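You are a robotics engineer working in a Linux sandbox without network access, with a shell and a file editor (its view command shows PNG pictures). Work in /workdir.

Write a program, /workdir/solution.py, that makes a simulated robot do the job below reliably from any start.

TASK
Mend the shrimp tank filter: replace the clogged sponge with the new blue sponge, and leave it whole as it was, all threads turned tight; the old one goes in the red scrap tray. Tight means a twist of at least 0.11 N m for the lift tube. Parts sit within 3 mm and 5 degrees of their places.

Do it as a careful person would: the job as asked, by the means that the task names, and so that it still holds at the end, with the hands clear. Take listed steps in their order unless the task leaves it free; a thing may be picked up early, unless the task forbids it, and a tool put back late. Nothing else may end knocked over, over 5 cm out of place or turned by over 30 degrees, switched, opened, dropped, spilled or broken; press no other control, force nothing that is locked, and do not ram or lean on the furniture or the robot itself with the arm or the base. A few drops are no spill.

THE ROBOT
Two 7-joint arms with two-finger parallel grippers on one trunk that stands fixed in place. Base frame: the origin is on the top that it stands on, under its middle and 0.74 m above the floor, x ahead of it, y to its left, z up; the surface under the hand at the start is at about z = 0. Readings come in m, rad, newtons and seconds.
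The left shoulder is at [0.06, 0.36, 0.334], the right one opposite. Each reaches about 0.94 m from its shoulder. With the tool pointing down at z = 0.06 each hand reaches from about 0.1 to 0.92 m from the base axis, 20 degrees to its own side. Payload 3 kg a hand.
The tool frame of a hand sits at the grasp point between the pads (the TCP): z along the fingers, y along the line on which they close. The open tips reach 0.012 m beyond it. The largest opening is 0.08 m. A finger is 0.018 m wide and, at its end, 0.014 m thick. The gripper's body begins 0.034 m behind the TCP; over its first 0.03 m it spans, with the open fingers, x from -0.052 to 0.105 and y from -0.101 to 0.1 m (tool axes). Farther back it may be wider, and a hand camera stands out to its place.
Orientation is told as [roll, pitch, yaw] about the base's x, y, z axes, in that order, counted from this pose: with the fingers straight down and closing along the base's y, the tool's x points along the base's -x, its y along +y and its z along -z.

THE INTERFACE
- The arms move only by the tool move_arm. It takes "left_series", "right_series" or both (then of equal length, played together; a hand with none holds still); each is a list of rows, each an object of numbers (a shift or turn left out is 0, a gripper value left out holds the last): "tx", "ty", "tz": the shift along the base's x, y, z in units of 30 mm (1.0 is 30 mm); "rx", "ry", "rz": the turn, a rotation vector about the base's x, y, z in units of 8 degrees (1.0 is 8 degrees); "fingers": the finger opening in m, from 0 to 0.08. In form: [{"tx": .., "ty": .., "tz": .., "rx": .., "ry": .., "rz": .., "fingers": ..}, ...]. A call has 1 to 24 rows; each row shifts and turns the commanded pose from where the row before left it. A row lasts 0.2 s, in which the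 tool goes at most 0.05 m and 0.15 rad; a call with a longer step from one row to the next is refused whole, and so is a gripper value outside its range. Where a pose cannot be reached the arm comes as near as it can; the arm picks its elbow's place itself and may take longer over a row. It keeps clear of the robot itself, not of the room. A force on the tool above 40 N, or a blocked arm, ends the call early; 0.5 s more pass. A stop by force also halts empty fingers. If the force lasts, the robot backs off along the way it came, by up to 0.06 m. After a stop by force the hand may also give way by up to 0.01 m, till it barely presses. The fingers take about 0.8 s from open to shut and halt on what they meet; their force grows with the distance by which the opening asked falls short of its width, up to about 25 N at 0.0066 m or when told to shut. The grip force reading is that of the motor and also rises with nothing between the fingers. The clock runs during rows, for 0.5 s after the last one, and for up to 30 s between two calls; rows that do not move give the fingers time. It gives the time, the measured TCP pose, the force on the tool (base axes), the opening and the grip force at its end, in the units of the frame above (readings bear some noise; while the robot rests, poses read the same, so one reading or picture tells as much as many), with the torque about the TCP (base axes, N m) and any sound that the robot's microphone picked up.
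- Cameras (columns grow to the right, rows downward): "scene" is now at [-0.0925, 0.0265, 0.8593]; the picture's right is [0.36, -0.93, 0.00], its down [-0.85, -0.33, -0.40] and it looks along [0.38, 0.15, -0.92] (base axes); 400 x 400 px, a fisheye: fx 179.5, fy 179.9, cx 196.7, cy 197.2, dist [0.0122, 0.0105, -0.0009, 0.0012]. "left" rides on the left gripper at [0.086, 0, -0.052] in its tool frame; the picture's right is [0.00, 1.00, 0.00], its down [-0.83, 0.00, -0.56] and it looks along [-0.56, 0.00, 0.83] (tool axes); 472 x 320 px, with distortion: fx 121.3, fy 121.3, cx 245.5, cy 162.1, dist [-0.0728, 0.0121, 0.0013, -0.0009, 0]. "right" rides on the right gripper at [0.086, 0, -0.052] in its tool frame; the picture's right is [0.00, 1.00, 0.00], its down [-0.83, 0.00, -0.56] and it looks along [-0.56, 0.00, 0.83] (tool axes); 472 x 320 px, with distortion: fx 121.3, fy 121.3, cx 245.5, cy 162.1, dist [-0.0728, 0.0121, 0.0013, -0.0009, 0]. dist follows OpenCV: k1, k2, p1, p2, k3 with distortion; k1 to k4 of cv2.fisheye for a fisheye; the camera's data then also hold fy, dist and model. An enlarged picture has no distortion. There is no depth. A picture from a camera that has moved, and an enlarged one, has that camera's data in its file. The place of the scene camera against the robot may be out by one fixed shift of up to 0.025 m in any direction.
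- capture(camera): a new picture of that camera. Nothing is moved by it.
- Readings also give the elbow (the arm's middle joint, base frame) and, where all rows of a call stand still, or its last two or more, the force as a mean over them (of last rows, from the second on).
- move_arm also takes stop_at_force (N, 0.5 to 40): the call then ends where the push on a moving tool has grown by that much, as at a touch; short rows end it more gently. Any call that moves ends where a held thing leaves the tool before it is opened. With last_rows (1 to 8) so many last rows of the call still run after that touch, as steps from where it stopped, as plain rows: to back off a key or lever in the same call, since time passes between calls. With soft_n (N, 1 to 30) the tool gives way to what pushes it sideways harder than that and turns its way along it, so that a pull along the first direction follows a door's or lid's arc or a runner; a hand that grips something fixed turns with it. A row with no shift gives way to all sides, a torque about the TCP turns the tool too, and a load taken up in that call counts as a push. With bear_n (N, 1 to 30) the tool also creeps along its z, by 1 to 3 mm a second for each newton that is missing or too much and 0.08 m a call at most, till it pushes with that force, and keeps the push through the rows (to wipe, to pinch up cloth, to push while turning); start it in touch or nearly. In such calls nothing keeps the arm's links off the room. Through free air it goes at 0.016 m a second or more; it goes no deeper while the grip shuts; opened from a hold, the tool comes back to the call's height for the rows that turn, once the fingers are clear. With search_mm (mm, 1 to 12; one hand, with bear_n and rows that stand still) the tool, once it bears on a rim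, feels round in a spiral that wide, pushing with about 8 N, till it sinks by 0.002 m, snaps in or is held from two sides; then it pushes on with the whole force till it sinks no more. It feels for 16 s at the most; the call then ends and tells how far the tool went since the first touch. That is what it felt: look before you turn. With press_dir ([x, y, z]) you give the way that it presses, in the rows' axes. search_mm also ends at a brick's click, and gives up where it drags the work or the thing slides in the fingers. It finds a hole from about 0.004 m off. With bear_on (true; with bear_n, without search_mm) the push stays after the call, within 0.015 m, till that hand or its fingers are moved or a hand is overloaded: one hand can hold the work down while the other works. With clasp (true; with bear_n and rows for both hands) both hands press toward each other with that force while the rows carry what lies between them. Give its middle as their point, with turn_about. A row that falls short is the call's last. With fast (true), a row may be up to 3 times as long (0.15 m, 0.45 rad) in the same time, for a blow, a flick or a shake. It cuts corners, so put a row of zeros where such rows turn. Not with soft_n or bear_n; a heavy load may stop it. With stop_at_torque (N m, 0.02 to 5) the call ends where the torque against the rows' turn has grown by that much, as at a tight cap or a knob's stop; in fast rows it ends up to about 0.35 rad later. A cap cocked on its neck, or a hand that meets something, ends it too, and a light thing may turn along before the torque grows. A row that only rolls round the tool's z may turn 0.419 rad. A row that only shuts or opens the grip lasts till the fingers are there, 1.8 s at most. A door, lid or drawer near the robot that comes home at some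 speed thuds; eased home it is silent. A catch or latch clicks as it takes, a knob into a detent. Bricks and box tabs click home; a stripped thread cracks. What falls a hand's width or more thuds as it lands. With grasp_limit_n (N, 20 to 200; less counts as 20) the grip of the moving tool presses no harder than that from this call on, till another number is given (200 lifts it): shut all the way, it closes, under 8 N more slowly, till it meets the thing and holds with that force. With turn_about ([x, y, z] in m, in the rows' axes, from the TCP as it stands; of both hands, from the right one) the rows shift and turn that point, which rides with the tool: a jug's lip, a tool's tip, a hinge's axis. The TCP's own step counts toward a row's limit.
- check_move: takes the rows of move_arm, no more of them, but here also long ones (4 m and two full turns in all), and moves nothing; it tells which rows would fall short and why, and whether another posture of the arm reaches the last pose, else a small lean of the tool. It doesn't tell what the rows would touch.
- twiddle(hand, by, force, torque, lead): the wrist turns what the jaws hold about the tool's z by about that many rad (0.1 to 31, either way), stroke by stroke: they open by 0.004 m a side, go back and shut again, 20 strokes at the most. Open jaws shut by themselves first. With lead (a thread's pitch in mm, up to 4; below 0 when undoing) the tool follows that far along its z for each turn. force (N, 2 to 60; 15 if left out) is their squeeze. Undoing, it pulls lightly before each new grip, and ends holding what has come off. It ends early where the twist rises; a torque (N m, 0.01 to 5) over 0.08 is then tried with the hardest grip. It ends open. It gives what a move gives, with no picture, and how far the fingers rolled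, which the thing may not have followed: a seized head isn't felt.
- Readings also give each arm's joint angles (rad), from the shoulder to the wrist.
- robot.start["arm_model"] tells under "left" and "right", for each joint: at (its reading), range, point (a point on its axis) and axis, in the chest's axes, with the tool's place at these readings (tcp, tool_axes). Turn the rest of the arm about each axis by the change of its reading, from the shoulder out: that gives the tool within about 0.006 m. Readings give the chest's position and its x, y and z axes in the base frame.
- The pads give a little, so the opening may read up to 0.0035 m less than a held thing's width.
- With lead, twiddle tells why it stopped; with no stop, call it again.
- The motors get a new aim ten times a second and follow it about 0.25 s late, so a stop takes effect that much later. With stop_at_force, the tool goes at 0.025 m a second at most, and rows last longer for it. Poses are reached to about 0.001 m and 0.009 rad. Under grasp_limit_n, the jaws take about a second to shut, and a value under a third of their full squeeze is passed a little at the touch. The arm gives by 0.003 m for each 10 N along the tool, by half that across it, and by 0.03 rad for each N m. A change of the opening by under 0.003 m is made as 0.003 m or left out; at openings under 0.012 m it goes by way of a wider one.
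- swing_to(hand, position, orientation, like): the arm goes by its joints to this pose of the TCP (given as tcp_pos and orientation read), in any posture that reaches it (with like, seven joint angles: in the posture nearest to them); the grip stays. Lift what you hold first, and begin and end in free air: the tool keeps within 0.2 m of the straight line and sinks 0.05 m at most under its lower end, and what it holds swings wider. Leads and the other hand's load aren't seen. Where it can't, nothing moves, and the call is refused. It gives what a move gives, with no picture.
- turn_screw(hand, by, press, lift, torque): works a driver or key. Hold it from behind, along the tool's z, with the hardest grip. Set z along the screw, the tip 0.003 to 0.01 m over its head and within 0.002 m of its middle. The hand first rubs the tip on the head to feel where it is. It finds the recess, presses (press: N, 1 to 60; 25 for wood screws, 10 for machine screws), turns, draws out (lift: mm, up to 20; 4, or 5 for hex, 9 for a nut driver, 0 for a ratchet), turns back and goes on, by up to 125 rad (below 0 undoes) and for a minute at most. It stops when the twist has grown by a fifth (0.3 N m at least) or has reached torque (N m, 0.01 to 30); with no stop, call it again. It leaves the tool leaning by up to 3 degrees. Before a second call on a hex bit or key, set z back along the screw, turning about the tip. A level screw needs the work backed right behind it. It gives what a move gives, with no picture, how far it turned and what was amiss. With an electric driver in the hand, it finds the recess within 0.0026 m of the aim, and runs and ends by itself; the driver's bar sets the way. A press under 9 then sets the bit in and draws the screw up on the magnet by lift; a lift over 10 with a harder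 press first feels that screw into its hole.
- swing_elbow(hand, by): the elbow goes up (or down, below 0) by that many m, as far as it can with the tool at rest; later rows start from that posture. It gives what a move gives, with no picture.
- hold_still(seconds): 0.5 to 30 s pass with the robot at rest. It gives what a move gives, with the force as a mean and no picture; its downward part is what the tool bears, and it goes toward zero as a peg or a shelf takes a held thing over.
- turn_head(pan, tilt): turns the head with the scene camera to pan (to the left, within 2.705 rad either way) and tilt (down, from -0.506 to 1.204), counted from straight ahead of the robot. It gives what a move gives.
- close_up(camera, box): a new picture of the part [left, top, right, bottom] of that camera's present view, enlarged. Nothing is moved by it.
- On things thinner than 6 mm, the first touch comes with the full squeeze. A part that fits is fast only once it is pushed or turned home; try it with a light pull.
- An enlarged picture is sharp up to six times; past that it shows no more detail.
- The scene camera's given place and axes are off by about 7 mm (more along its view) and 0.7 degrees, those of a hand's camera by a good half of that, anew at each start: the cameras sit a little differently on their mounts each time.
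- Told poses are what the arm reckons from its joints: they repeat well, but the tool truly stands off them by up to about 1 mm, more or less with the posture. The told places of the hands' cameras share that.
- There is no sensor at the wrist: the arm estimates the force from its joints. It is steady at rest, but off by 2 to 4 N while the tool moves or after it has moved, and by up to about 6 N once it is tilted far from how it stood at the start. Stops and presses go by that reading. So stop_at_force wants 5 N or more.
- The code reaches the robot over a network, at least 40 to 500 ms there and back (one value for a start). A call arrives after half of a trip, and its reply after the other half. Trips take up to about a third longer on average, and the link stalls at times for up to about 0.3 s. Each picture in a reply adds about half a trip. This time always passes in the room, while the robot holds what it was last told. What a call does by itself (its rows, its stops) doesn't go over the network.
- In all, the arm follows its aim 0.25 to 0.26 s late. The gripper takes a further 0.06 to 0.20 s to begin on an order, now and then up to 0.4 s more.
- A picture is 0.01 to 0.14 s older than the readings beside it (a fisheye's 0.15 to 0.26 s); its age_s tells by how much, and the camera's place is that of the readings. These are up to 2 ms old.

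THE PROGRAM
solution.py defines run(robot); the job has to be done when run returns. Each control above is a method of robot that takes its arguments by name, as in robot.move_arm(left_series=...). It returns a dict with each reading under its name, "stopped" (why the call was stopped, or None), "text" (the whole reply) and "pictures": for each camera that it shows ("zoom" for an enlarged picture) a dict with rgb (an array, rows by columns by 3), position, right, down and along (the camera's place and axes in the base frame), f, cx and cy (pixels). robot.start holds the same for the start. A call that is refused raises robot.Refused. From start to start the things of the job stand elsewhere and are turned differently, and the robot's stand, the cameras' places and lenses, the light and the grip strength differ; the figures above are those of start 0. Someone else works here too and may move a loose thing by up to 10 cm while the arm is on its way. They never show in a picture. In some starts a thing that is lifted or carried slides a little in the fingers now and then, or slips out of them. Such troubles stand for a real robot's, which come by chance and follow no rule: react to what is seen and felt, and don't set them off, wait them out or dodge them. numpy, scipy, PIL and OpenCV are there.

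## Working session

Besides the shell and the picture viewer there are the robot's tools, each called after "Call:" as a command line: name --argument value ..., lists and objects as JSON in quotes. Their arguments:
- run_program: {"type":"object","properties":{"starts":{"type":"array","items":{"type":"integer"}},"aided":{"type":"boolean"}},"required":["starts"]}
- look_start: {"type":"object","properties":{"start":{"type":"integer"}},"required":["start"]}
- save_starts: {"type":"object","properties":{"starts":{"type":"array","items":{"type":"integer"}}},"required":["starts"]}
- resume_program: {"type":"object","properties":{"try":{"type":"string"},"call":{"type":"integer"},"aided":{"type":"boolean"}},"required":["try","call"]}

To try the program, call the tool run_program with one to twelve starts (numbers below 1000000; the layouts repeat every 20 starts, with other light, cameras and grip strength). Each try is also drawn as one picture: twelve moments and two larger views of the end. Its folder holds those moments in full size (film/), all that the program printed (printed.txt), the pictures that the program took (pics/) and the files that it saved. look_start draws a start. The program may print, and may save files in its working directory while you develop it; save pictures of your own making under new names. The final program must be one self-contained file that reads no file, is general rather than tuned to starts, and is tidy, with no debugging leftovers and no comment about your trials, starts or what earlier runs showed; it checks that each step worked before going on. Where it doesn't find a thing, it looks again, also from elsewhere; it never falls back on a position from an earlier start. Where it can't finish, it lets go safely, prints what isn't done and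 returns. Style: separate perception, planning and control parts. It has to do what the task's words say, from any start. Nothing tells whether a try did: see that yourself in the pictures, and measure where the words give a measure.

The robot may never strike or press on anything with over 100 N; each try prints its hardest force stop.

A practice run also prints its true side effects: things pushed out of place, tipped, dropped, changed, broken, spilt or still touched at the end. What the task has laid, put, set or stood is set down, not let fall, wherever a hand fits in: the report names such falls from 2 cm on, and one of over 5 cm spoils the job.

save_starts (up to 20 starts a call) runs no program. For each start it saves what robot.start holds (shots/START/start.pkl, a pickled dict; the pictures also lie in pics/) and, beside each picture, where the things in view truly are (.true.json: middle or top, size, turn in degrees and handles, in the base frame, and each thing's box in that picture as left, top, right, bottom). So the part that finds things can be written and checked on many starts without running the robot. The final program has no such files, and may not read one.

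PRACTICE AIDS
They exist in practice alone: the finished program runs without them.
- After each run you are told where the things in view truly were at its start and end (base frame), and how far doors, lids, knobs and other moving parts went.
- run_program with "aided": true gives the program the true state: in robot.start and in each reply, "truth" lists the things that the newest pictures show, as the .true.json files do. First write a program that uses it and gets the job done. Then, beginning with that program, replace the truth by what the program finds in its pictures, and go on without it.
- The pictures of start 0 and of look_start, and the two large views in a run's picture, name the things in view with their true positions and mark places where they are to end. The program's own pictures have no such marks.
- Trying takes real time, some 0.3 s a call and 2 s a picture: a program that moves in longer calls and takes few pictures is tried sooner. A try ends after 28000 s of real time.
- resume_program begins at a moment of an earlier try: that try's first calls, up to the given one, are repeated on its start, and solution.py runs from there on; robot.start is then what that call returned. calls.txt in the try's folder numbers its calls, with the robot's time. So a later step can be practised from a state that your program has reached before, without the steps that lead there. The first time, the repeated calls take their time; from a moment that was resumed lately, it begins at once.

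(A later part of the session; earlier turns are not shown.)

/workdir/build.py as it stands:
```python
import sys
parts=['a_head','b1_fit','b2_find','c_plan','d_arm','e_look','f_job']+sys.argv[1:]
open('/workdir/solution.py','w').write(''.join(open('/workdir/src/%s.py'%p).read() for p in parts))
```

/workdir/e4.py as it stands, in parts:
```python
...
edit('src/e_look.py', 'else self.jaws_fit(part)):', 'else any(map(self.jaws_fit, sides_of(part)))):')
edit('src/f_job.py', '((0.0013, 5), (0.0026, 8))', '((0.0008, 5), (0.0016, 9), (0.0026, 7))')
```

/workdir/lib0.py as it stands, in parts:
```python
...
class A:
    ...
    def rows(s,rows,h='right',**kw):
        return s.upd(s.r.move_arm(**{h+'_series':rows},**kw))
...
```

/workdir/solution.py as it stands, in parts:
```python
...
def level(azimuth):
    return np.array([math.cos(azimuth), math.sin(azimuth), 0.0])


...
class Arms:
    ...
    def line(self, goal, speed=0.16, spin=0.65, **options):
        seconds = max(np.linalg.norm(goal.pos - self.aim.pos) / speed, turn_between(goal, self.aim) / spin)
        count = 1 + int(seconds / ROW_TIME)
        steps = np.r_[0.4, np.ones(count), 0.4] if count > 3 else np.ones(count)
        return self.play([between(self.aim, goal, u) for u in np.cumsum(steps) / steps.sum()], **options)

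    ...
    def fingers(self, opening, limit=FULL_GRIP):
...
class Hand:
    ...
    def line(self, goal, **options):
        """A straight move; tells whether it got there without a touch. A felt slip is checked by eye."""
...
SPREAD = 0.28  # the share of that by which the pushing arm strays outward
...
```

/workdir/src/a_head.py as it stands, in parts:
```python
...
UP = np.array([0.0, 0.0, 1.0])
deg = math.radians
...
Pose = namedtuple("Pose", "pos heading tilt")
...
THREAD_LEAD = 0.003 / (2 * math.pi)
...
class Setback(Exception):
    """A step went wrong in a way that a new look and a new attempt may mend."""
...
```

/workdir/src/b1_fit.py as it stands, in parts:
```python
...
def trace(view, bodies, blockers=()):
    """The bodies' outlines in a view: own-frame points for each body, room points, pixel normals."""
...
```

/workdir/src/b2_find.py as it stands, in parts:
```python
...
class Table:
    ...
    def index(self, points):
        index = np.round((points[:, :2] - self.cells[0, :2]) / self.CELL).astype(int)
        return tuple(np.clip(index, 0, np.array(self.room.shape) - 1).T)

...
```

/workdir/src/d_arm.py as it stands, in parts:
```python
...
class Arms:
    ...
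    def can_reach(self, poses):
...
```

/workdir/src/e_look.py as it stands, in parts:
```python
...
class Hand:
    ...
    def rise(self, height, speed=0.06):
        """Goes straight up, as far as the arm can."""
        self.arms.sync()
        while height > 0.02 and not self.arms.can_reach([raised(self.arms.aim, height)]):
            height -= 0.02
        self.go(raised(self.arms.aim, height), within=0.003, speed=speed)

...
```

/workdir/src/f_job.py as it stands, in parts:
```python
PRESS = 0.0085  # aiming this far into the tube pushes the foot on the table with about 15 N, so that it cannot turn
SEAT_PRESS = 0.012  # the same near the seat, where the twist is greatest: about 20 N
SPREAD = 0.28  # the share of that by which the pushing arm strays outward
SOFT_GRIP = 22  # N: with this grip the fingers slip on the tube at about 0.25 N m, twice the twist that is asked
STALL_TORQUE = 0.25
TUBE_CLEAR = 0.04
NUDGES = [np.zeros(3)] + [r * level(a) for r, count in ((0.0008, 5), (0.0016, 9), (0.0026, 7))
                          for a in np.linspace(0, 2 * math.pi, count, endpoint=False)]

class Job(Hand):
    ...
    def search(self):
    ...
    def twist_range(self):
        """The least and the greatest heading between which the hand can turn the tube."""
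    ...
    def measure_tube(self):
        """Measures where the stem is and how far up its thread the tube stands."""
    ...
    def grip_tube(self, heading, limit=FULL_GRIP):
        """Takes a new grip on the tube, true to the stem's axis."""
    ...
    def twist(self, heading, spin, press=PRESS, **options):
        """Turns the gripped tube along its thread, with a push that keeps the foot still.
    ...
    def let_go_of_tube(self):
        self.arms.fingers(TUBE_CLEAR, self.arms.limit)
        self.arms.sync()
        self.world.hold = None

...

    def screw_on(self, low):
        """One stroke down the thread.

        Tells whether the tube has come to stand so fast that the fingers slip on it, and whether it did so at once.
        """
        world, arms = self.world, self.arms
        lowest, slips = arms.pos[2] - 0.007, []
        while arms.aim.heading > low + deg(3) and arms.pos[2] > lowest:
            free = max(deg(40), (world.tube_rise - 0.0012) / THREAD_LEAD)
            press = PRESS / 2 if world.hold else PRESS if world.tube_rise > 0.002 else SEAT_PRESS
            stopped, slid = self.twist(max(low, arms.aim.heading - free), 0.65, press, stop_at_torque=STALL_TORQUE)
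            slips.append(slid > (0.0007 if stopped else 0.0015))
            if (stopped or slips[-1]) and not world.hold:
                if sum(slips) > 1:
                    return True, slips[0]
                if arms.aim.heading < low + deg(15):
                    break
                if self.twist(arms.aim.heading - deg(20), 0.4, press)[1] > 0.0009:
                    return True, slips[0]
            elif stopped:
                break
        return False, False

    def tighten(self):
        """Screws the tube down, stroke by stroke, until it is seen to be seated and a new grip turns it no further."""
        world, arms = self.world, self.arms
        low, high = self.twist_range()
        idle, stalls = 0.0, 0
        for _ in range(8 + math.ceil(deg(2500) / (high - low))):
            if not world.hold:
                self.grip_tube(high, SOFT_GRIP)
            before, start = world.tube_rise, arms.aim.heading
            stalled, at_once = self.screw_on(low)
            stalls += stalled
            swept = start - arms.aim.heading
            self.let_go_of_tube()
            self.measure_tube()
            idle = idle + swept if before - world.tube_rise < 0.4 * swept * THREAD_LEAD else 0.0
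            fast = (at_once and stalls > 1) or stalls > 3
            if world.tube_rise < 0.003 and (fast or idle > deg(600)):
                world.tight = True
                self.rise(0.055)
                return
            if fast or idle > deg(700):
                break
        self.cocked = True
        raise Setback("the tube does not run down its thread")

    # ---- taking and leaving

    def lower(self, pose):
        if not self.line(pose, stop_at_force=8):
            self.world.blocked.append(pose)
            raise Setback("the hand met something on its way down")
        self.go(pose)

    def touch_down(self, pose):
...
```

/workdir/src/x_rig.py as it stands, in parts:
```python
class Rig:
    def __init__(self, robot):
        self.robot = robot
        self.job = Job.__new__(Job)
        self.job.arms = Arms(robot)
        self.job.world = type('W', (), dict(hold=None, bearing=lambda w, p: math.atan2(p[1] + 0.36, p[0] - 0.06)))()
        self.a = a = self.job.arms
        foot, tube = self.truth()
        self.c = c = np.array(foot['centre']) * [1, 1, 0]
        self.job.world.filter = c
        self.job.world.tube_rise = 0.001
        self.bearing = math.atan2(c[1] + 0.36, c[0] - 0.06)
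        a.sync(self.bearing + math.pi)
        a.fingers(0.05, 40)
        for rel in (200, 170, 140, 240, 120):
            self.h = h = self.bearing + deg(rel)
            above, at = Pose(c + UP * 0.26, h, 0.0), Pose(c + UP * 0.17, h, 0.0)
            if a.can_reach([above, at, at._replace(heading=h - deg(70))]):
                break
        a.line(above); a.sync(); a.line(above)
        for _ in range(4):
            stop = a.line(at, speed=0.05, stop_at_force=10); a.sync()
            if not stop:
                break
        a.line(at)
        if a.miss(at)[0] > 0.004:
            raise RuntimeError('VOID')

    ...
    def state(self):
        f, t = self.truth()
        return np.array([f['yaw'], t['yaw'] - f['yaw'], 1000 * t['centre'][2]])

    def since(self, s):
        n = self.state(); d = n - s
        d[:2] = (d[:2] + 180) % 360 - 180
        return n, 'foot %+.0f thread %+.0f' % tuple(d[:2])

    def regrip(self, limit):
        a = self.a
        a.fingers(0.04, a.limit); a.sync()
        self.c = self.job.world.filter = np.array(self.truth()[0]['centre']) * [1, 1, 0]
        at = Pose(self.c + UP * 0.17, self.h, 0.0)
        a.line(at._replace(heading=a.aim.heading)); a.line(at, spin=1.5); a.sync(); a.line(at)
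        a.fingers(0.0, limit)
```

```bash
cd /workdir; cat src/z_dev.py | head -90; ls runs/*/trace.txt | wc -l; grep -n "torque" runs/050_start95/trace.txt | tail -20 | cut -c1-220
```

```text
# ---------------- development wrapper (never part of the final file) ----------------
import pickle, traceback, time
np.set_printoptions(precision=1, suppress=True, linewidth=200)
TN = {TUBE: 'lift tube', PLATE: 'filter top plate', WHITE: 'white sponge', OLD: 'clogged sponge', NEW: 'blue sponge', UPTURNED: 'filter top plate'}
class Spy:
    def __init__(s, robot):
        s.r = robot; s.start = robot.start; s.Refused = robot.Refused; s.truth = {}; s.clock = 0; s.log = []; s.lines = []; s.job = None; s.n = 0; s.tag = []; s.brief = []; s.states = {}
        s.note(robot.start)
    def note(s, r):
        for x in r.get('truth') or []: s.truth[x['name']] = x
        s.clock = r.get('clock', s.clock)
    def say(s, *a): s.lines.append('%4d %6.1f %s%s' % (s.n, s.clock, ' ' * len(s.tag), ' '.join(map(str, a))))
    def __getattr__(s, name):
        def call(**kw):
            s.n += 1; r = getattr(s.r, name)(**kw); s.note(r)
            if name == 'hold_still' and kw['seconds'] == 0.8 or name == 'move_arm' and (kw.get('right_series') or [{}])[0].get('fingers', 0) == SLIDING_GRIP: s.say('JAW', kw.get('right_series'), r['right_opening'], r['right_finger_force'], 'stopped' if r.get('stopped') else '')
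            elif r.get('stopped'): s.say('STOP', name, {k: v for k, v in kw.items() if 'series' not in k}, r['stopped'][:70], r['right_tcp_pos'], r['right_force'])
            for key, c in (r.get('pictures') or {}).items():
                j = s.job; a = j.arms; w = j.world
                s.log.append(dict(tag='/'.join(s.tag), n=s.n, pic={k: v for k, v in c.items() if k != 'rgb'}, jpg=cv2.imencode('.png', c['rgb'])[1], truth=dict(s.truth), fresh=[x['name'] for x in r.get('truth') or []],
                                  pos=a.pos, axes=a.frame, opening=a.opening, held=w.hold and pn(w.hold.part), stack=[pn(p) for p in w.stack], loose={pn(p): (b.pos, b.axes) for p, b in w.loose.items()}, mount=j.eye.mount, filter=w.filter, rise=w.tube_rise))
            return r
        return call
    def t(s, name):
        x = s.truth.get(name); return x and np.array(x['centre'])
    def tb(s, name):
        x = s.truth.get(name); return '' if not x else '[%s y%d t%d]' % (x['centre'], x['yaw'], x['tilt'])
def mm(v): return np.round(np.asarray(v) * 1000, 1)
def pn(p): return 'upturned' if p is UPTURNED else p.name
PARTS = {pn(p): p for p in TN}
def snapshot(job):
    w = job.world; t = w.table; start = {k: v for k, v in job.robot.start.items() if k not in ('truth', 'text')}
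    pic = dict(start['pictures']['right']); pic['rgb'] = np.zeros_like(pic['rgb']); start['pictures'] = {'right': pic}
    import zlib
    return zlib.compress(pickle.dumps(dict(start=start, w={k: getattr(w, k) for k in 'mapped filter filter_moved tube_rise tight laid_in_tray'.split()}, tray=w.tray and tuple(w.tray), stack=[pn(p) for p in w.stack],
        loose={pn(p): (b.pos, b.axes) for p, b in w.loose.items()}, hold=w.hold and (pn(w.hold.part), w.hold.offset, w.hold.tilt), bare=t.bare, room=np.round(t.room * 1000).astype('i2'),
        j={k: getattr(job, k) for k in 'calibrated twists cocked checked'.split()}, mount=job.eye.mount, aim=tuple(job.arms.aim), frame=job.arms.aim_frame, limit=job.arms.limit)))
def restore(spy):
    import zlib, base64
    now = spy.start; STATE_N, s = min([(n, pickle.loads(zlib.decompress(base64.b64decode(x)))) for n, x in STATE], key=lambda x: np.linalg.norm(x[1]['aim'][0] - now['right_tcp_pos'])); spy.start = s['start']; job = Job(spy); w = job.world; t = w.table
    vars(w).update(s['w']); vars(job).update(s['j']); w.tray = s['tray'] and Tray(*s['tray']); w.stack = [PARTS[n] for n in s['stack']]
    w.loose = {PARTS[n]: Body(PARTS[n].shape, *v) for n, v in s['loose'].items()}; w.hold = s['hold'] and Hold(PARTS[s['hold'][0]], *s['hold'][1:])
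    t.bare, t.room = s['bare'], s['room'] / 1000; t.patch = t.cells[(t.bare & (t.room > 0.02)).ravel()][::7]; t.raise_borders(w.filter)
    job.eye.mount = s['mount']; a = job.arms; a.aim, a.aim_frame, a.limit = Pose(*s['aim']), s['frame'], s['limit']; spy.n = STATE_N
    a.reading = spy.hold_still(seconds=0.5)
    return job
def watch(spy, job):
    w, a = job.world, job.arms
    def err(part, body):
        t = spy.t(TN[part]); return '' if t is None else 'err %s tilt %.0f/%d' % (mm(middle(part, body) - t), math.degrees(lean_of(body)), spy.truth[TN[part]]['tilt'])
    def ferr():
        t = spy.t('sponge filter foot'); return '' if t is None or w.filter is None else 'ferr %s y%d' % (mm((w.filter - t)[:2]), spy.truth['sponge filter foot']['yaw'])
    def rel(p): return p and 'rel %d tilt %d at %s' % (round(math.degrees(p.heading - w.bearing(p.pos))), round(math.degrees(p.tilt)), mm(p.pos))
    def hold():
        h = w.hold
        return h and '%s d%s tilt %.1f op %.4f f%.1f %s' % (h.part.name, mm((h.offset - usual_hold(h.part).offset) @ tool_axes(0, h.part.grip.tilt).T), math.degrees(h.tilt), a.opening, a.squeeze, err(h.part, job.held()[0]))
    after = dict(lead_down=lambda r, *x: '%s op %.4f f%.1f z %.4f' % (spy.tb(TN[w.hold.part]), a.opening, a.squeeze, a.pos[2]), screw_on=lambda r, *x: r, check_hold=lambda r, *x: hold(), match_filter=lambda r, *x: 'score %.2f' % r[1].score, check_filter=lambda r, *x: ferr(),
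                 match_part=lambda r, p, *x: '%s score %.2f %s' % (pn(r[0]), r[1].score, err(r[0], r[1].body)), match_on_stem=lambda r, v, p, *x: '%s score %.2f z %.4f %s' % (pn(p), r.score, r.body.pos[2], err(p, r.body)),
                 approach=lambda r, *x: rel(r), twist=lambda r, *x: '%s slid %.1f head %d z %.4f F %.1f T %s' % (r[0], 1000 * r[1], math.degrees(a.aim.heading), a.pos[2], a.reading['right_force'][2], a.reading['right_wrist_torque'][2]),
                 measure_tube=lambda r, *x: 'rise %.4f %s' % (w.tube_rise, spy.tb('lift tube')), tube_comes_off=lambda r, *x: r, feel_down=lambda r, *x: mm(r),
                 calibrate=lambda r: '%s %s %s range %s' % (mm(job.eye.mount[:3]), np.round(np.degrees(job.eye.mount[3:]), 2).tolist(), ferr(), np.degrees(np.array(job.twists[1:]) - w.bearing(w.filter))),
                 survey=lambda r: '%s tray %s far %d' % (ferr(), None if spy.t('red scrap tray') is None else mm((w.tray.pos - spy.t('red scrap tray'))[:2]), len(job.far_views)))
    for name in list(after) + 'search draw_off drag_clear turn_over unscrew tighten take park scrap mount inspect back_off give_up review spot_on_stem spot_part'.split():
        def wrapped(*x, name=name, f=getattr(job, name), **k):
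            top = not spy.tag
            if top: spy.states[spy.n] = snapshot(job)
            if top: spy.say('==', name, *[pn(p) for p in x], pn(w.hold.part) if w.hold else '')
            if name == 'drag_clear': spy.say('== drag_clear')
            spy.tag.append(name)
            try: r = f(*x, **k)
            except BaseException as e:
                if top: spy.say('!!', repr(e)[:200]); spy.brief.append('%s@%d:%s' % (name, spy.n, str(e)[:60]))
                raise
            finally: spy.tag.pop()
            if name in after: spy.say(name, after[name](r, *x))
            return r
        setattr(job, name, wrapped)
    g = globals(); fh = g['fit_held']
    def fit_held2(*x, **k):
        m = fh(*x, **k); spy.say('fit_held', '%.2f' % m.score, 'lean %.1f' % math.degrees(lean_of(m.body)), k or ''); return m
    g['fit_held'] = fit_held2
def run(robot):
    spy = Spy(robot); g = globals(); job = spy.job = restore(spy) if 'STATE' in g else Job(spy); watch(spy, job); g['print'] = lambda *x: spy.say('PRINT', *x)
    try:
        if 'PREPARE' in g: spy.tag.append('x'); PREPARE(spy, job); spy.tag.pop()
        job.do()
    except Exception:
        spy.say(traceback.format_exc()); spy.brief.append('CRASH ' + traceback.format_exc()[-300:])
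62
225: 453  473.5     STOP move_arm {'stop_at_torque': 0.25} stopped in row 7 (right hand): the torque grew by the amount asked; th [0.3701, 0.3001, 0.1755] [2.2, 0.4, 0.7]
237: 464  485.6     STOP move_arm {'stop_at_torque': 0.25} stopped in row 4 (right hand): the torque grew by the amount asked; th [0.3698, 0.3, 0.1743] [2.2, 2.1, -0.1]
240: 469  492.8     STOP move_arm {'stop_at_torque': 0.25} stopped in row 9 (right hand): the torque grew by the amount asked; th [0.3703, 0.2995, 0.1735] [1.8, 1.4, -0.1]
263: 493  529.8     STOP move_arm {'stop_at_torque': 0.25} stopped in row 4 (right hand): the torque grew by the amount asked; th [0.369, 0.3003, 0.1709] [1.9, 0.7, 0.2]
269: 507  546.5     STOP move_arm {'stop_at_torque': 0.25} stopped in row 6 (right hand): the torque grew by the amount asked; th [0.368, 0.2997, 0.169] [1.7, -0.7, 0.6]
272: 512  552.4     STOP move_arm {'stop_at_torque': 0.25} stopped in row 3 (right hand): the torque grew by the amount asked; th [0.3648, 0.2985, 0.1676] [-0.3, 0.2, 0.3]
275: 517  557.6     STOP move_arm {'stop_at_torque': 0.25} stopped in row 1 (right hand): the torque grew by the amount asked; th [0.3682, 0.2994, 0.167] [1.9, -1.3, 1.4]
286: 526  567.7     STOP move_arm {'stop_at_torque': 0.25} stopped in row 4 (right hand): the torque grew by the amount asked; th [0.3724, 0.2992, 0.1693] [1.9, 0.4, -0.2]
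289: 531  574.2     STOP move_arm {'stop_at_torque': 0.25} stopped in row 6 (right hand): the torque grew by the amount asked; th [0.3695, 0.2986, 0.167] [2.8, 2.5, -1.0]
300: 540  581.6     STOP move_arm {'stop_at_torque': 0.25} stopped in row 3 (right hand): the torque grew by the amount asked; th [0.3709, 0.2974, 0.1696] [0.0, 0.8, 0.0]
303: 545  586.9     STOP move_arm {'stop_at_torque': 0.25} stopped in row 2 (right hand): the torque grew by the amount asked; th [0.3681, 0.2968, 0.1684] [-0.1, 1.6, 0.8]
306: 550  592.4     STOP move_arm {'stop_at_torque': 0.25} stopped in row 3 (right hand): the torque grew by the amount asked; th [0.3692, 0.2984, 0.1677] [1.2, -0.1, -0.5]
309: 555  597.6     STOP move_arm {'stop_at_torque': 0.25} stopped in row 3 (right hand): the torque grew by the amount asked; th [0.3738, 0.296, 0.1658] [1.4, -0.6, 0.4]
```

```bash
cd /workdir && cat > t_trig.py <<'E'
import glob,re,collections
tot=collections.Counter(); rows=collections.defaultdict(list)
for f in sorted(glob.glob('runs/*/trace.txt')):
    L=open(f).read().splitlines(); z=None; on=False; stop=None; fresh=False; per=[]
    for l in L:
        if '== ' in l: on=('tighten' in l or 'mount' in l)
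        m=re.search(r'measure_tube rise (\S+) \[\[([^\]]*)\]',l)
        if m: z=float(m.group(2).split(',')[2])-0.157; fresh=True
        m=re.search(r"stop_at_torque.*row (\d+).*torque grew",l)
        if m: stop=int(m.group(1))
        if on and ' twist ' in l:
            if z is not None:
                zone='high' if z>0.0035 else 'low'
                tot[zone,fresh]+=1
                if stop: rows[zone,fresh].append(stop); per.append((round(z*1000),stop,'F' if fresh else ''))
            stop=None; fresh=False
    hi=[p for p in per if p[0]>=4]
    if hi: print(f.split('/')[1],hi)
for k in tot: print(k,tot[k],len(rows[k]),sorted(collections.Counter(rows[k]).items()))
E
python3 t_trig.py | cut -c1-230; sed -n 255,312p runs/050_start95/trace.txt | grep -v "match_\|check_filter" | cut -c1-150
```

```text
023_start40 [(8, 14, 'F'), (8, 10, 'F')]
026_start51 [(8, 4, 'F'), (7, 8, 'F'), (5, 3, 'F')]
027_start60 [(7, 8, 'F')]
027_start62 [(7, 12, 'F')]
027_start63 [(7, 8, 'F'), (5, 10, 'F')]
028_start50 [(5, 4, 'F')]
032_start67 [(5, 17, 'F'), (5, 4, '')]
032_start70 [(8, 10, 'F')]
032_start71 [(7, 13, 'F'), (5, 4, 'F'), (5, 3, '')]
036_start69 [(4, 5, ''), (4, 5, '')]
037_start74 [(5, 4, 'F')]
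037_start79 [(8, 7, 'F'), (9, 11, 'F')]
040_start77 [(7, 4, 'F')]
050_start95 [(7, 7, 'F'), (5, 4, 'F'), (5, 9, '')]
052_start95 [(5, 11, 'F'), (5, 8, '')]
('high', True) 124 21 [(3, 1), (4, 6), (7, 2), (8, 3), (10, 3), (11, 2), (12, 1), (13, 1), (14, 1), (17, 1)]
('low', True) 177 55 [(2, 6), (3, 16), (4, 10), (5, 4), (6, 13), (16, 2), (17, 2), (20, 2)]
('low', False) 399 70 [(1, 2), (2, 10), (3, 25), (4, 8), (5, 4), (6, 21)]
('high', False) 43 6 [(3, 1), (4, 1), (5, 2), (8, 1), (9, 1)]
 487  521.6   measure_tube rise 0.0011 [[0.369, 0.3, 0.158] y153 t0]
 490  525.8   measure_tube rise 0.0013 [[0.369, 0.3, 0.158] y153 t0]
 493  529.8     STOP move_arm {'stop_at_torque': 0.25} stopped in row 4 (right hand): the torque grew by the amount asked; th [0.369, 0.3003, 0.1709] 
 493  529.8    twist True slid 0.0 head 385 z 0.1709 F 0.2 T -0.03
 496  533.1    twist False slid 0.2 head 365 z 0.1705 F 0.0 T -0.12
 499  536.6    twist False slid 0.2 head 325 z 0.1700 F 0.6 T -0.09
 502  540.1    twist False slid -0.1 head 285 z 0.1698 F -0.3 T -0.3
 505  543.5    twist False slid 0.1 head 245 z 0.1694 F 2.0 T -0.26
 507  546.5     STOP move_arm {'stop_at_torque': 0.25} stopped in row 6 (right hand): the torque grew by the amount asked; th [0.368, 0.2997, 0.169] [
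 507  546.5    twist True slid 0.1 head 214 z 0.1690 F 0.6 T -0.03
 510  550.5    twist False slid 0.5 head 194 z 0.1683 F 1.2 T -0.2
 512  552.4     STOP move_arm {'stop_at_torque': 0.25} stopped in row 3 (right hand): the torque grew by the amount asked; th [0.3648, 0.2985, 0.1676]
 512  552.4    twist True slid 0.7 head 191 z 0.1676 F 0.3 T 0.0
 515  555.7    twist False slid -0.1 head 171 z 0.1675 F 0.1 T -0.2
 517  557.6     STOP move_arm {'stop_at_torque': 0.25} stopped in row 1 (right hand): the torque grew by the amount asked; th [0.3682, 0.2994, 0.167] 
 517  557.6    twist True slid 0.5 head 167 z 0.1670 F 1.4 T -0.11
 517  557.6   screw_on (False, False)
 519  559.5   measure_tube rise 0.0002 [[0.372, 0.299, 0.157] y-40 t0]
 522  563.5   measure_tube rise 0.0003 [[0.372, 0.299, 0.157] y-40 t0]
 526  567.7     STOP move_arm {'stop_at_torque': 0.25} stopped in row 4 (right hand): the torque grew by the amount asked; th [0.3724, 0.2992, 0.1693]
 526  567.7    twist True slid 1.1 head 393 z 0.1693 F -0.2 T -0.17
 529  571.1    twist False slid 0.5 head 373 z 0.1686 F -0.4 T -0.23
 531  574.2     STOP move_arm {'stop_at_torque': 0.25} stopped in row 6 (right hand): the torque grew by the amount asked; th [0.3695, 0.2986, 0.167] 
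 531  574.2    twist True slid 1.3 head 342 z 0.1670 F -1.0 T 0.02
 531  574.2   screw_on (True, np.True_)
 533  575.2   measure_tube rise 0.0003 [[0.372, 0.298, 0.157] y-38 t0]
 536  577.4   measure_tube rise 0.0004 [[0.372, 0.298, 0.157] y-38 t0]
 540  581.6     STOP move_arm {'stop_at_torque': 0.25} stopped in row 3 (right hand): the torque grew by the amount asked; th [0.3709, 0.2974, 0.1696]
 540  581.6    twist True slid 0.9 head 392 z 0.1696 F 0.0 T -0.17
 543  585.0    twist False slid 0.6 head 372 z 0.1688 F 0.6 T -0.2
 545  586.9     STOP move_arm {'stop_at_torque': 0.25} stopped in row 2 (right hand): the torque grew by the amount asked; th [0.3681, 0.2968, 0.1684]
 545  586.9    twist True slid 0.4 head 370 z 0.1684 F 0.8 T -0.17
 548  590.1    twist False slid -0.2 head 350 z 0.1684 F 0.7 T -0.15
 550  592.4     STOP move_arm {'stop_at_torque': 0.25} stopped in row 3 (right hand): the torque grew by the amount asked; th [0.3692, 0.2984, 0.1677]
 550  592.4    twist True slid 0.6 head 336 z 0.1677 F -0.5 T -0.22
 553  595.6    twist False slid 0.7 head 316 z 0.1668 F -0.3 T -0.2
 555  597.6     STOP move_arm {'stop_at_torque': 0.25} stopped in row 3 (right hand): the torque grew by the amount asked; th [0.3738, 0.296, 0.1658] 
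 555  597.6    twist True slid 1.0 head 312 z 0.1658 F 0.4 T -0.11
 555  597.6   screw_on (True, np.True_)
```

```bash
cd /workdir && cat > src/x_exp.py <<'E'


def run(robot):
    r = Rig(robot); a, job = r.a, r.job
    rels = [rel for rel in (300, 260, 220, 180, 150)
            if a.can_reach([Pose(r.c + UP * 0.17, r.bearing + deg(rel - k), 0.0) for k in (0, 25, 50)])]
    print('rels', rels, 'phase', r.state().round(1))
    def trial(rel, limit, torque, spin):
        r.h = r.bearing + deg(rel)
        r.regrip(limit); s = r.state(); h0 = a.aim.heading
        stopped, slid = job.twist(h0 - deg(45), spin, SEAT_PRESS, stop_at_torque=torque)
        return h0, s, stopped, slid, math.degrees(h0 - a.aim.heading)
    for _ in range(6):
        if trial(rels[0], 40, 0.4, 0.4)[2]:
            break
    print('seat', r.state().round(1))
    for limit, torque, spin in ((40, 0.3, 0.4), (40, 0.35, 0.4), (40, 0.4, 0.4), (50, 0.4, 0.4), (50, 0.45, 0.4)):
        out = []
        for rel in rels:
            h0, s, stopped, slid, turn = trial(rel, limit, torque, spin)
            d = (r.state() - s + 180) % 360 - 180
            out.append('%s%.0f f%+.0f s%.1f' % ('*' if stopped else '', turn, d[0], slid * 1000))
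        print('SEAT', limit, torque, spin, ' | '.join(out))
    for _ in range(4):
        r.h = r.bearing + deg(rels[0] - 50); r.regrip(50); job.twist(a.aim.heading + deg(50), 0.8, SEAT_PRESS)
    print('backed', r.state().round(1))
    for limit, torque, spin in ((40, 0.2, 0.4), (40, 0.25, 0.4), (40, 0.3, 0.4), (40, 0.35, 0.4), (40, 0.25, 0.65), (40, 0.3, 0.65), (40, 0.35, 0.65)):
        out = []
        for rel in rels * 2:
            h0, s, stopped, slid, turn = trial(rel, limit, torque, spin)
            out.append('*%.0f' % turn if stopped else 's%.1f' % (slid * 1000))
            job.twist(h0, 0.8)
        print('FREE', limit, torque, spin, ' '.join(out))
    print('end', r.state().round(1))
E
python3 build.py x_rig x_exp; tail -n 3 runs/053_start115/calls.txt
```

```text
555 638.6 s move_arm
556 638.7 s capture
557 638.9 s close_up
```

Call:
resume_program --try "060_start107" --call 466 --aided true

```text
start 107: the program ran to its end; ended at 1724 s after 1229 calls; force stops 0; side effects: filter tube is still touched; picture: runs/064_start107/film.png
truly, at the start (base frame, m): sponge filter foot middle [0.303, 0.168, 0.068], turned -113.0 degrees; filter stone basket middle [0.303, 0.168, 0.032], turned -113.0 degrees; blue sponge middle [0.252, -0.001, 0.018], turned -67.0 degrees; white sponge middle [0.303, 0.168, 0.093], turned -113.0 degrees; filter top plate middle [0.303, 0.168, 0.114], turned -113.0 degrees; lift tube middle [0.303, 0.168, 0.157], turned -113.0 degrees; clogged sponge middle [0.303, 0.168, 0.062], turned -113.0 degrees; filter scrap top [0.522, -0.07, 0.004], turned -39.0 degrees; sponge filter leaflet middle [0.416, 0.407, 0.133], turned -30.0 degrees; red scrap tray middle [0.522, -0.07, 0.015], turned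 -39.0 degrees
truly, at the end (base frame, m): sponge filter foot middle [0.265, 0.118, 0.068], turned -85.0 degrees; filter stone basket middle [0.265, 0.119, 0.032], turned -85.0 degrees; blue sponge middle [0.265, 0.119, 0.062], turned -29.0 degrees; white sponge middle [0.264, 0.119, 0.093], turned -92.0 degrees; filter top plate middle [0.264, 0.119, 0.114], turned -111.0 degrees; lift tube middle [0.265, 0.118, 0.158], turned 158.0 degrees; clogged sponge middle [0.521, -0.068, 0.022], turned -108.0 degrees; filter scrap top [0.523, -0.07, 0.004], turned -39.0 degrees; sponge filter leaflet middle [0.416, 0.407, 0.133], turned -30.0 degrees; red scrap tray middle [0.523, -0.07, 0.015], turned -39.0 degrees
rels [300, 260, 220, 180, 150] phase [-113.  119.  157.]
seat [-112.   49.  156.]
SEAT 40 0.3 0.4 *3 f+3 s0.5 | *2 f+1 s0.5 | *1 f+1 s0.5 | *2 f+2 s0.9 | *2 f+2 s0.3
SEAT 40 0.35 0.4 *8 f+1 s0.9 | *3 f+1 s0.8 | *4 f+2 s0.4 | *3 f+2 s0.5 | *8 f+1 s0.8
SEAT 40 0.4 0.4 *1 f+2 s0.9 | *4 f+2 s0.6 | *7 f+0 s0.4 | *10 f+1 s1.1 | *3 f+2 s0.8
SEAT 50 0.4 0.4 *8 f+1 s0.7 | *1 f+2 s0.6 | *3 f+2 s0.9 | *5 f+1 s1.0 | *3 f+2 s0.2
SEAT 50 0.45 0.4 *8 f+1 s0.7 | *12 f+1 s1.1 | *17 f+1 s1.7 | *3 f+2 s0.5 | 45 f-1 s2.6
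backed [-80. 247. 158.]
FREE 40 0.2 0.4 s-0.2 s-0.2 *18 s-0.5 s-0.3 s0.1 *36 s-0.1 s-0.4 s0.2
FREE 40 0.25 0.4 s-0.1 s0.1 s-0.5 s0.1 *37 s0.3 s0.0 s-0.3 s0.0 s0.0
FREE 40 0.3 0.4 s0.1 s-0.1 s0.0 s-0.1 s0.2 s-0.1 s0.1 s-0.4 s0.2 s-0.3
FREE 40 0.35 0.4 s-0.5 s0.0 s-0.3 s-0.1 s0.0 s0.1 s-0.1 s-0.3 s-0.2 s-0.4
FREE 40 0.25 0.65 s0.1 s0.4 s-0.3 s0.0 s0.1 s-0.3 s0.0 s0.0 s-0.1 s0.0
FREE 40 0.3 0.65 s-0.2 s-0.2 s0.3 s0.0 s-0.1 s0.0 s-0.2 s0.3 s0.0 s0.0
FREE 40 0.35 0.65 s-0.1 s0.0 s0.4 s0.0 s0.1 s-0.1 s-0.1 s-0.2 s-0.1 s0.0
end [-85. 243. 158.]
```

Call:
resume_program --try "053_start115" --call 555 --aided true

```text
start 115: the program ran to its end; ended at 1864 s after 1220 calls; force stops 0; side effects: filter tube is still touched; picture: runs/065_start115/film.png
truly, at the start (base frame, m): sponge filter foot middle [0.371, 0.3, 0.068], turned -90.0 degrees; filter stone basket middle [0.371, 0.3, 0.032], turned -90.0 degrees; blue sponge middle [0.233, 0.159, 0.018], turned 28.0 degrees; white sponge middle [0.371, 0.3, 0.093], turned -90.0 degrees; filter top plate middle [0.371, 0.3, 0.114], turned -90.0 degrees; lift tube middle [0.371, 0.3, 0.157], turned -90.0 degrees; clogged sponge middle [0.371, 0.3, 0.062], turned -90.0 degrees; filter scrap top [0.516, 0.166, 0.004], turned -26.0 degrees; sponge filter leaflet middle [0.475, 0.505, 0.133], turned -46.0 degrees; red scrap tray middle [0.516, 0.166, 0.015], turned -26.0 degrees
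truly, at the end (base frame, m): sponge filter foot middle [0.326, 0.243, 0.068], turned -65.0 degrees; filter stone basket middle [0.326, 0.244, 0.032], turned -64.0 degrees; blue sponge middle [0.325, 0.243, 0.062], turned -75.0 degrees; white sponge middle [0.325, 0.242, 0.093], turned -65.0 degrees; filter top plate middle [0.326, 0.242, 0.114], turned -78.0 degrees; lift tube middle [0.326, 0.243, 0.158], turned 137.0 degrees; clogged sponge middle [0.498, 0.174, 0.022], turned -105.0 degrees; filter scrap top [0.516, 0.165, 0.004], turned -27.0 degrees; red scrap tray middle [0.516, 0.165, 0.015], turned -27.0 degrees; sponge filter leaflet middle [0.475, 0.505, 0.133], turned -46.0 degrees
rels [300, 260, 220, 180, 150] phase [-86.  -4. 157.]
seat [-84.  -3. 156.]
SEAT 40 0.3 0.4 *3 f+2 s0.4 | *3 f+1 s0.9 | *4 f+1 s0.5 | *4 f+1 s0.5 | *1 f+1 s0.5
SEAT 40 0.35 0.4 *11 f+2 s0.3 | *7 f+0 s1.0 | *3 f+1 s0.7 | *4 f+1 s0.3 | *2 f+2 s0.9
SEAT 40 0.4 0.4 *5 f+1 s0.3 | *8 f+0 s0.2 | *4 f+1 s0.7 | *5 f+1 s0.5 | *6 f+2 s0.8
SEAT 50 0.4 0.4 *2 f+2 s0.6 | *4 f+2 s0.3 | *7 f+0 s0.3 | *4 f+2 s1.2 | *3 f+1 s0.5
SEAT 50 0.45 0.4 *16 f+1 s1.4 | *2 f+2 s0.6 | *3 f+1 s0.4 | *6 f+1 s0.8 | *3 f+2 s0.7
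backed [-57. 198. 158.]
FREE 40 0.2 0.4 s0.0 s0.0 s-0.3 s0.0 s0.0 s0.1 s0.0 s-0.2 s0.4 s-0.1
FREE 40 0.25 0.4 s-0.4 s0.0 s-0.2 s-0.1 s0.0 s-0.2 s0.1 s0.1 s-0.1 s-0.1
FREE 40 0.3 0.4 s0.0 s-0.1 s0.0 s0.1 s0.2 s0.0 s0.4 s0.0 s0.4 s0.0
FREE 40 0.35 0.4 s0.0 s-0.1 s-0.1 s0.0 s0.1 s0.0 s-0.1 s0.1 s0.0 s0.2
FREE 40 0.25 0.65 s0.1 s0.3 s0.1 s-0.1 s0.1 *23 s0.2 s-0.2 s0.0 s0.0
FREE 40 0.3 0.65 s0.1 s0.0 s0.0 s0.0 s0.1 s0.1 s0.0 s0.0 s0.0 s-0.1
FREE 40 0.35 0.65 s0.3 s0.0 s0.2 s0.1 s-0.2 s0.0 s0.1 s0.1 s0.0 s0.0
end [-65. 202. 158.]
```

```bash
cd /workdir && cp -r src src_bak_ctx10 && python3 - <<'E'
s=open('src/f_job.py').read()
def sub(a,b):
    global s
    assert s.count(a)==1,a
    s=s.replace(a,b)
sub('''SOFT_GRIP = 22  # N: with this grip the fingers slip on the tube at about 0.25 N m, twice the twist that is asked
STALL_TORQUE = 0.25
''','''SOFT_GRIP = 22  # N
FIRM_GRIP = 40  # N: bears the push on the tube, yet slips at about 0.45 N m, before the foot turns
ENTRY_TORQUE = 0.25  # N m: ends the first stroke if the thread does not take
SEAT_TORQUE = 0.35  # N m: the 0.11 that is asked, and more than the reading may be out by
''')
a=s.index('    def screw_on(self, low):'); b=s.index('    # ---- taking and leaving')
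s=s[:a]+'''    def screw_on(self, low):
        """One stroke down the thread. Tells whether it stalled: the twist rose, or the firm grip slipped."""
        world, arms = self.world, self.arms
        if world.hold:
            self.twist(low, 0.65, PRESS / 2, stop_at_torque=ENTRY_TORQUE)
            return False
        while arms.aim.heading > low + deg(3):
            free = max(deg(40), (world.tube_rise - 0.0012) / THREAD_LEAD)
            spin, press = (0.65, PRESS) if world.tube_rise > 0.002 else (0.4, SEAT_PRESS)
            stopped, slid = self.twist(max(low, arms.aim.heading - free), spin, press, stop_at_torque=SEAT_TORQUE)
            if stopped or slid > 0.0015:
                return True
        return False

    def tighten(self):
        """Screws the tube down until it is seen to be seated, has stalled, and stalls at once in two new grips."""
        world, arms = self.world, self.arms
        low, high = self.twist_range()
        idle, stalls = 0.0, 0
        for _ in range(10 + math.ceil(deg(2500) / (high - low))):
            if not world.hold:
                self.grip_tube(high, FIRM_GRIP)
            before, start = world.tube_rise, arms.aim.heading
            stalled = self.screw_on(low)
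            swept = start - arms.aim.heading
            stalls = stalls + 1 if stalled and swept < deg(45) else int(stalled)
            self.let_go_of_tube()
            self.measure_tube()
            idle = idle + swept if before - world.tube_rise < 0.4 * swept * THREAD_LEAD else 0.0
            if world.tube_rise < 0.003 and (stalls > 2 or idle > deg(600)):
                world.tight = True
                self.rise(0.055)
                return
            if stalls > 2 or idle > deg(700):
                break
        self.cocked = True
        raise Setback("the tube does not run down its thread")

'''+s[b:]
open('src/f_job.py','w').write(s)
E
grep -n "STALL_TORQUE\|SOFT_GRIP" src/[a-f]*.py; cat src/x_after.py; sed -n 90,120p src/z_dev.py
```

```text
src/f_job.py:6:SOFT_GRIP = 22  # N
src/f_job.py:371:        arms.fingers(0.0, SOFT_GRIP)


dev_run = run
def run(robot):
    dev_run(robot)
    a = Arms(robot); a.reading = robot.hold_still(seconds=0.5); a.sync(math.pi); a.limit = 0
    def truth():
        t = {x['name']: x for x in robot.capture(camera='right')['truth']}
        return t['sponge filter foot'], t['lift tube']
    foot, tube = truth()
    c = np.array(foot['centre']) * [1, 1, 0]
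    bearing = math.atan2(c[1] + 0.36, c[0] - 0.06)
    h = bearing + deg(230)
    a.fingers(0.05, 40)
    a.line(Pose(c + UP * 0.26, h, 0.0)); a.sync(); a.line(Pose(c + UP * 0.26, h, 0.0))
    a.line(Pose(c + UP * 0.17, h, 0.0), stop_at_force=8); a.sync(); a.line(Pose(c + UP * 0.17, h, 0.0))
    a.fingers(0.0, 200)
    def report(tag):
        r = a.reading; f, t = truth()
        print('hand %.0f foot %.0f tube-foot %.0f z %.4f Fz %.1f Tz %.2f grip %.0f' % (math.degrees(a.aim.heading - h), f['yaw'], (t['yaw'] - f['yaw'] + 180) % 360 - 180, a.pos[2], r['right_force'][2], r['right_wrist_torque'][2], a.squeeze), [l for l in r['text'].splitlines() if 'sound' in l.lower() or 'crack' in l][:1] or '')
    report('grip')
    base = a.aim
    for k in range(1, 1):
        a.line(base._replace(heading=h - deg(8 * k)), spin=0.4); report('free')
    for n, press in ((0, PRESS),):
        pos = base.pos - press * (UP + SPREAD * level(bearing))
        a.line(a.aim._replace(pos=pos), speed=0.02); None
        for k in range(3):
            a.line(Pose(pos, a.aim.heading - deg(18), 0.0), spin=0.5); report('turn')
        spy.say(traceback.format_exc()); spy.brief.append('CRASH ' + traceback.format_exc()[-300:])
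    finally:
        del g['print']
        open('trace.txt', 'w').write('\n'.join(spy.lines) + '\n'); pickle.dump(spy.log, open('log.pkl', 'wb')); pickle.dump(spy.states, open('states.pkl', 'wb'))
        cv2.imwrite('map.png', np.clip(128 + job.world.table.room * 800, 0, 255).astype('u1')[::-1, ::-1])
        print('undone', job.undone(), '|', ' | '.join(b[:45] for b in spy.brief[:10]))
```

```bash
cd /workdir && cat > src/x_test.py <<'E'


def twist_test(robot):
    r = Rig(robot); a = r.a
    a.fingers(0.0, 200)
    if not 0.015 < a.opening < 0.024:
        print('VOID', a.opening)
        return
    s = r.state(); out = ['phase %.0f' % ((s[1] + 180) % 360 - 180)]
    base = a.aim
    a.line(base._replace(heading=base.heading - deg(10)), spin=0.4)
    s, text = r.since(s); out.append('free -10: ' + text)
    pos = base.pos - SEAT_PRESS * (UP + SPREAD * level(r.bearing))
    a.line(a.aim._replace(pos=pos), speed=0.02)
    for k in range(2):
        a.line(Pose(pos, a.aim.heading - deg(20), 0.0), spin=0.4)
        s, text = r.since(s); out.append('pressed -20: ' + text + (' CRACK' if 'crack' in a.reading['text'] else ''))
    print('TEST', ' | '.join(out))
E
cat > src/x_after.py <<'E'


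dev_run = run
def run(robot):
    dev_run(robot)
    twist_test(robot)
E
cat > src/x_check.py <<'E'


run = twist_test
E
python3 - <<'E'
s=open('src/x_rig.py').read()
s=s.replace("""        self.a = a = self.job.arms
""","""        self.a = a = self.job.arms
        a.reading = robot.hold_still(seconds=0.5); a.limit = 0
""")
open('src/x_rig.py','w').write(s)
E
python3 build.py z_dev x_rig x_test x_after && python3 -c "import ast;ast.parse(open('solution.py').read())"
```

```text
(no output)
```

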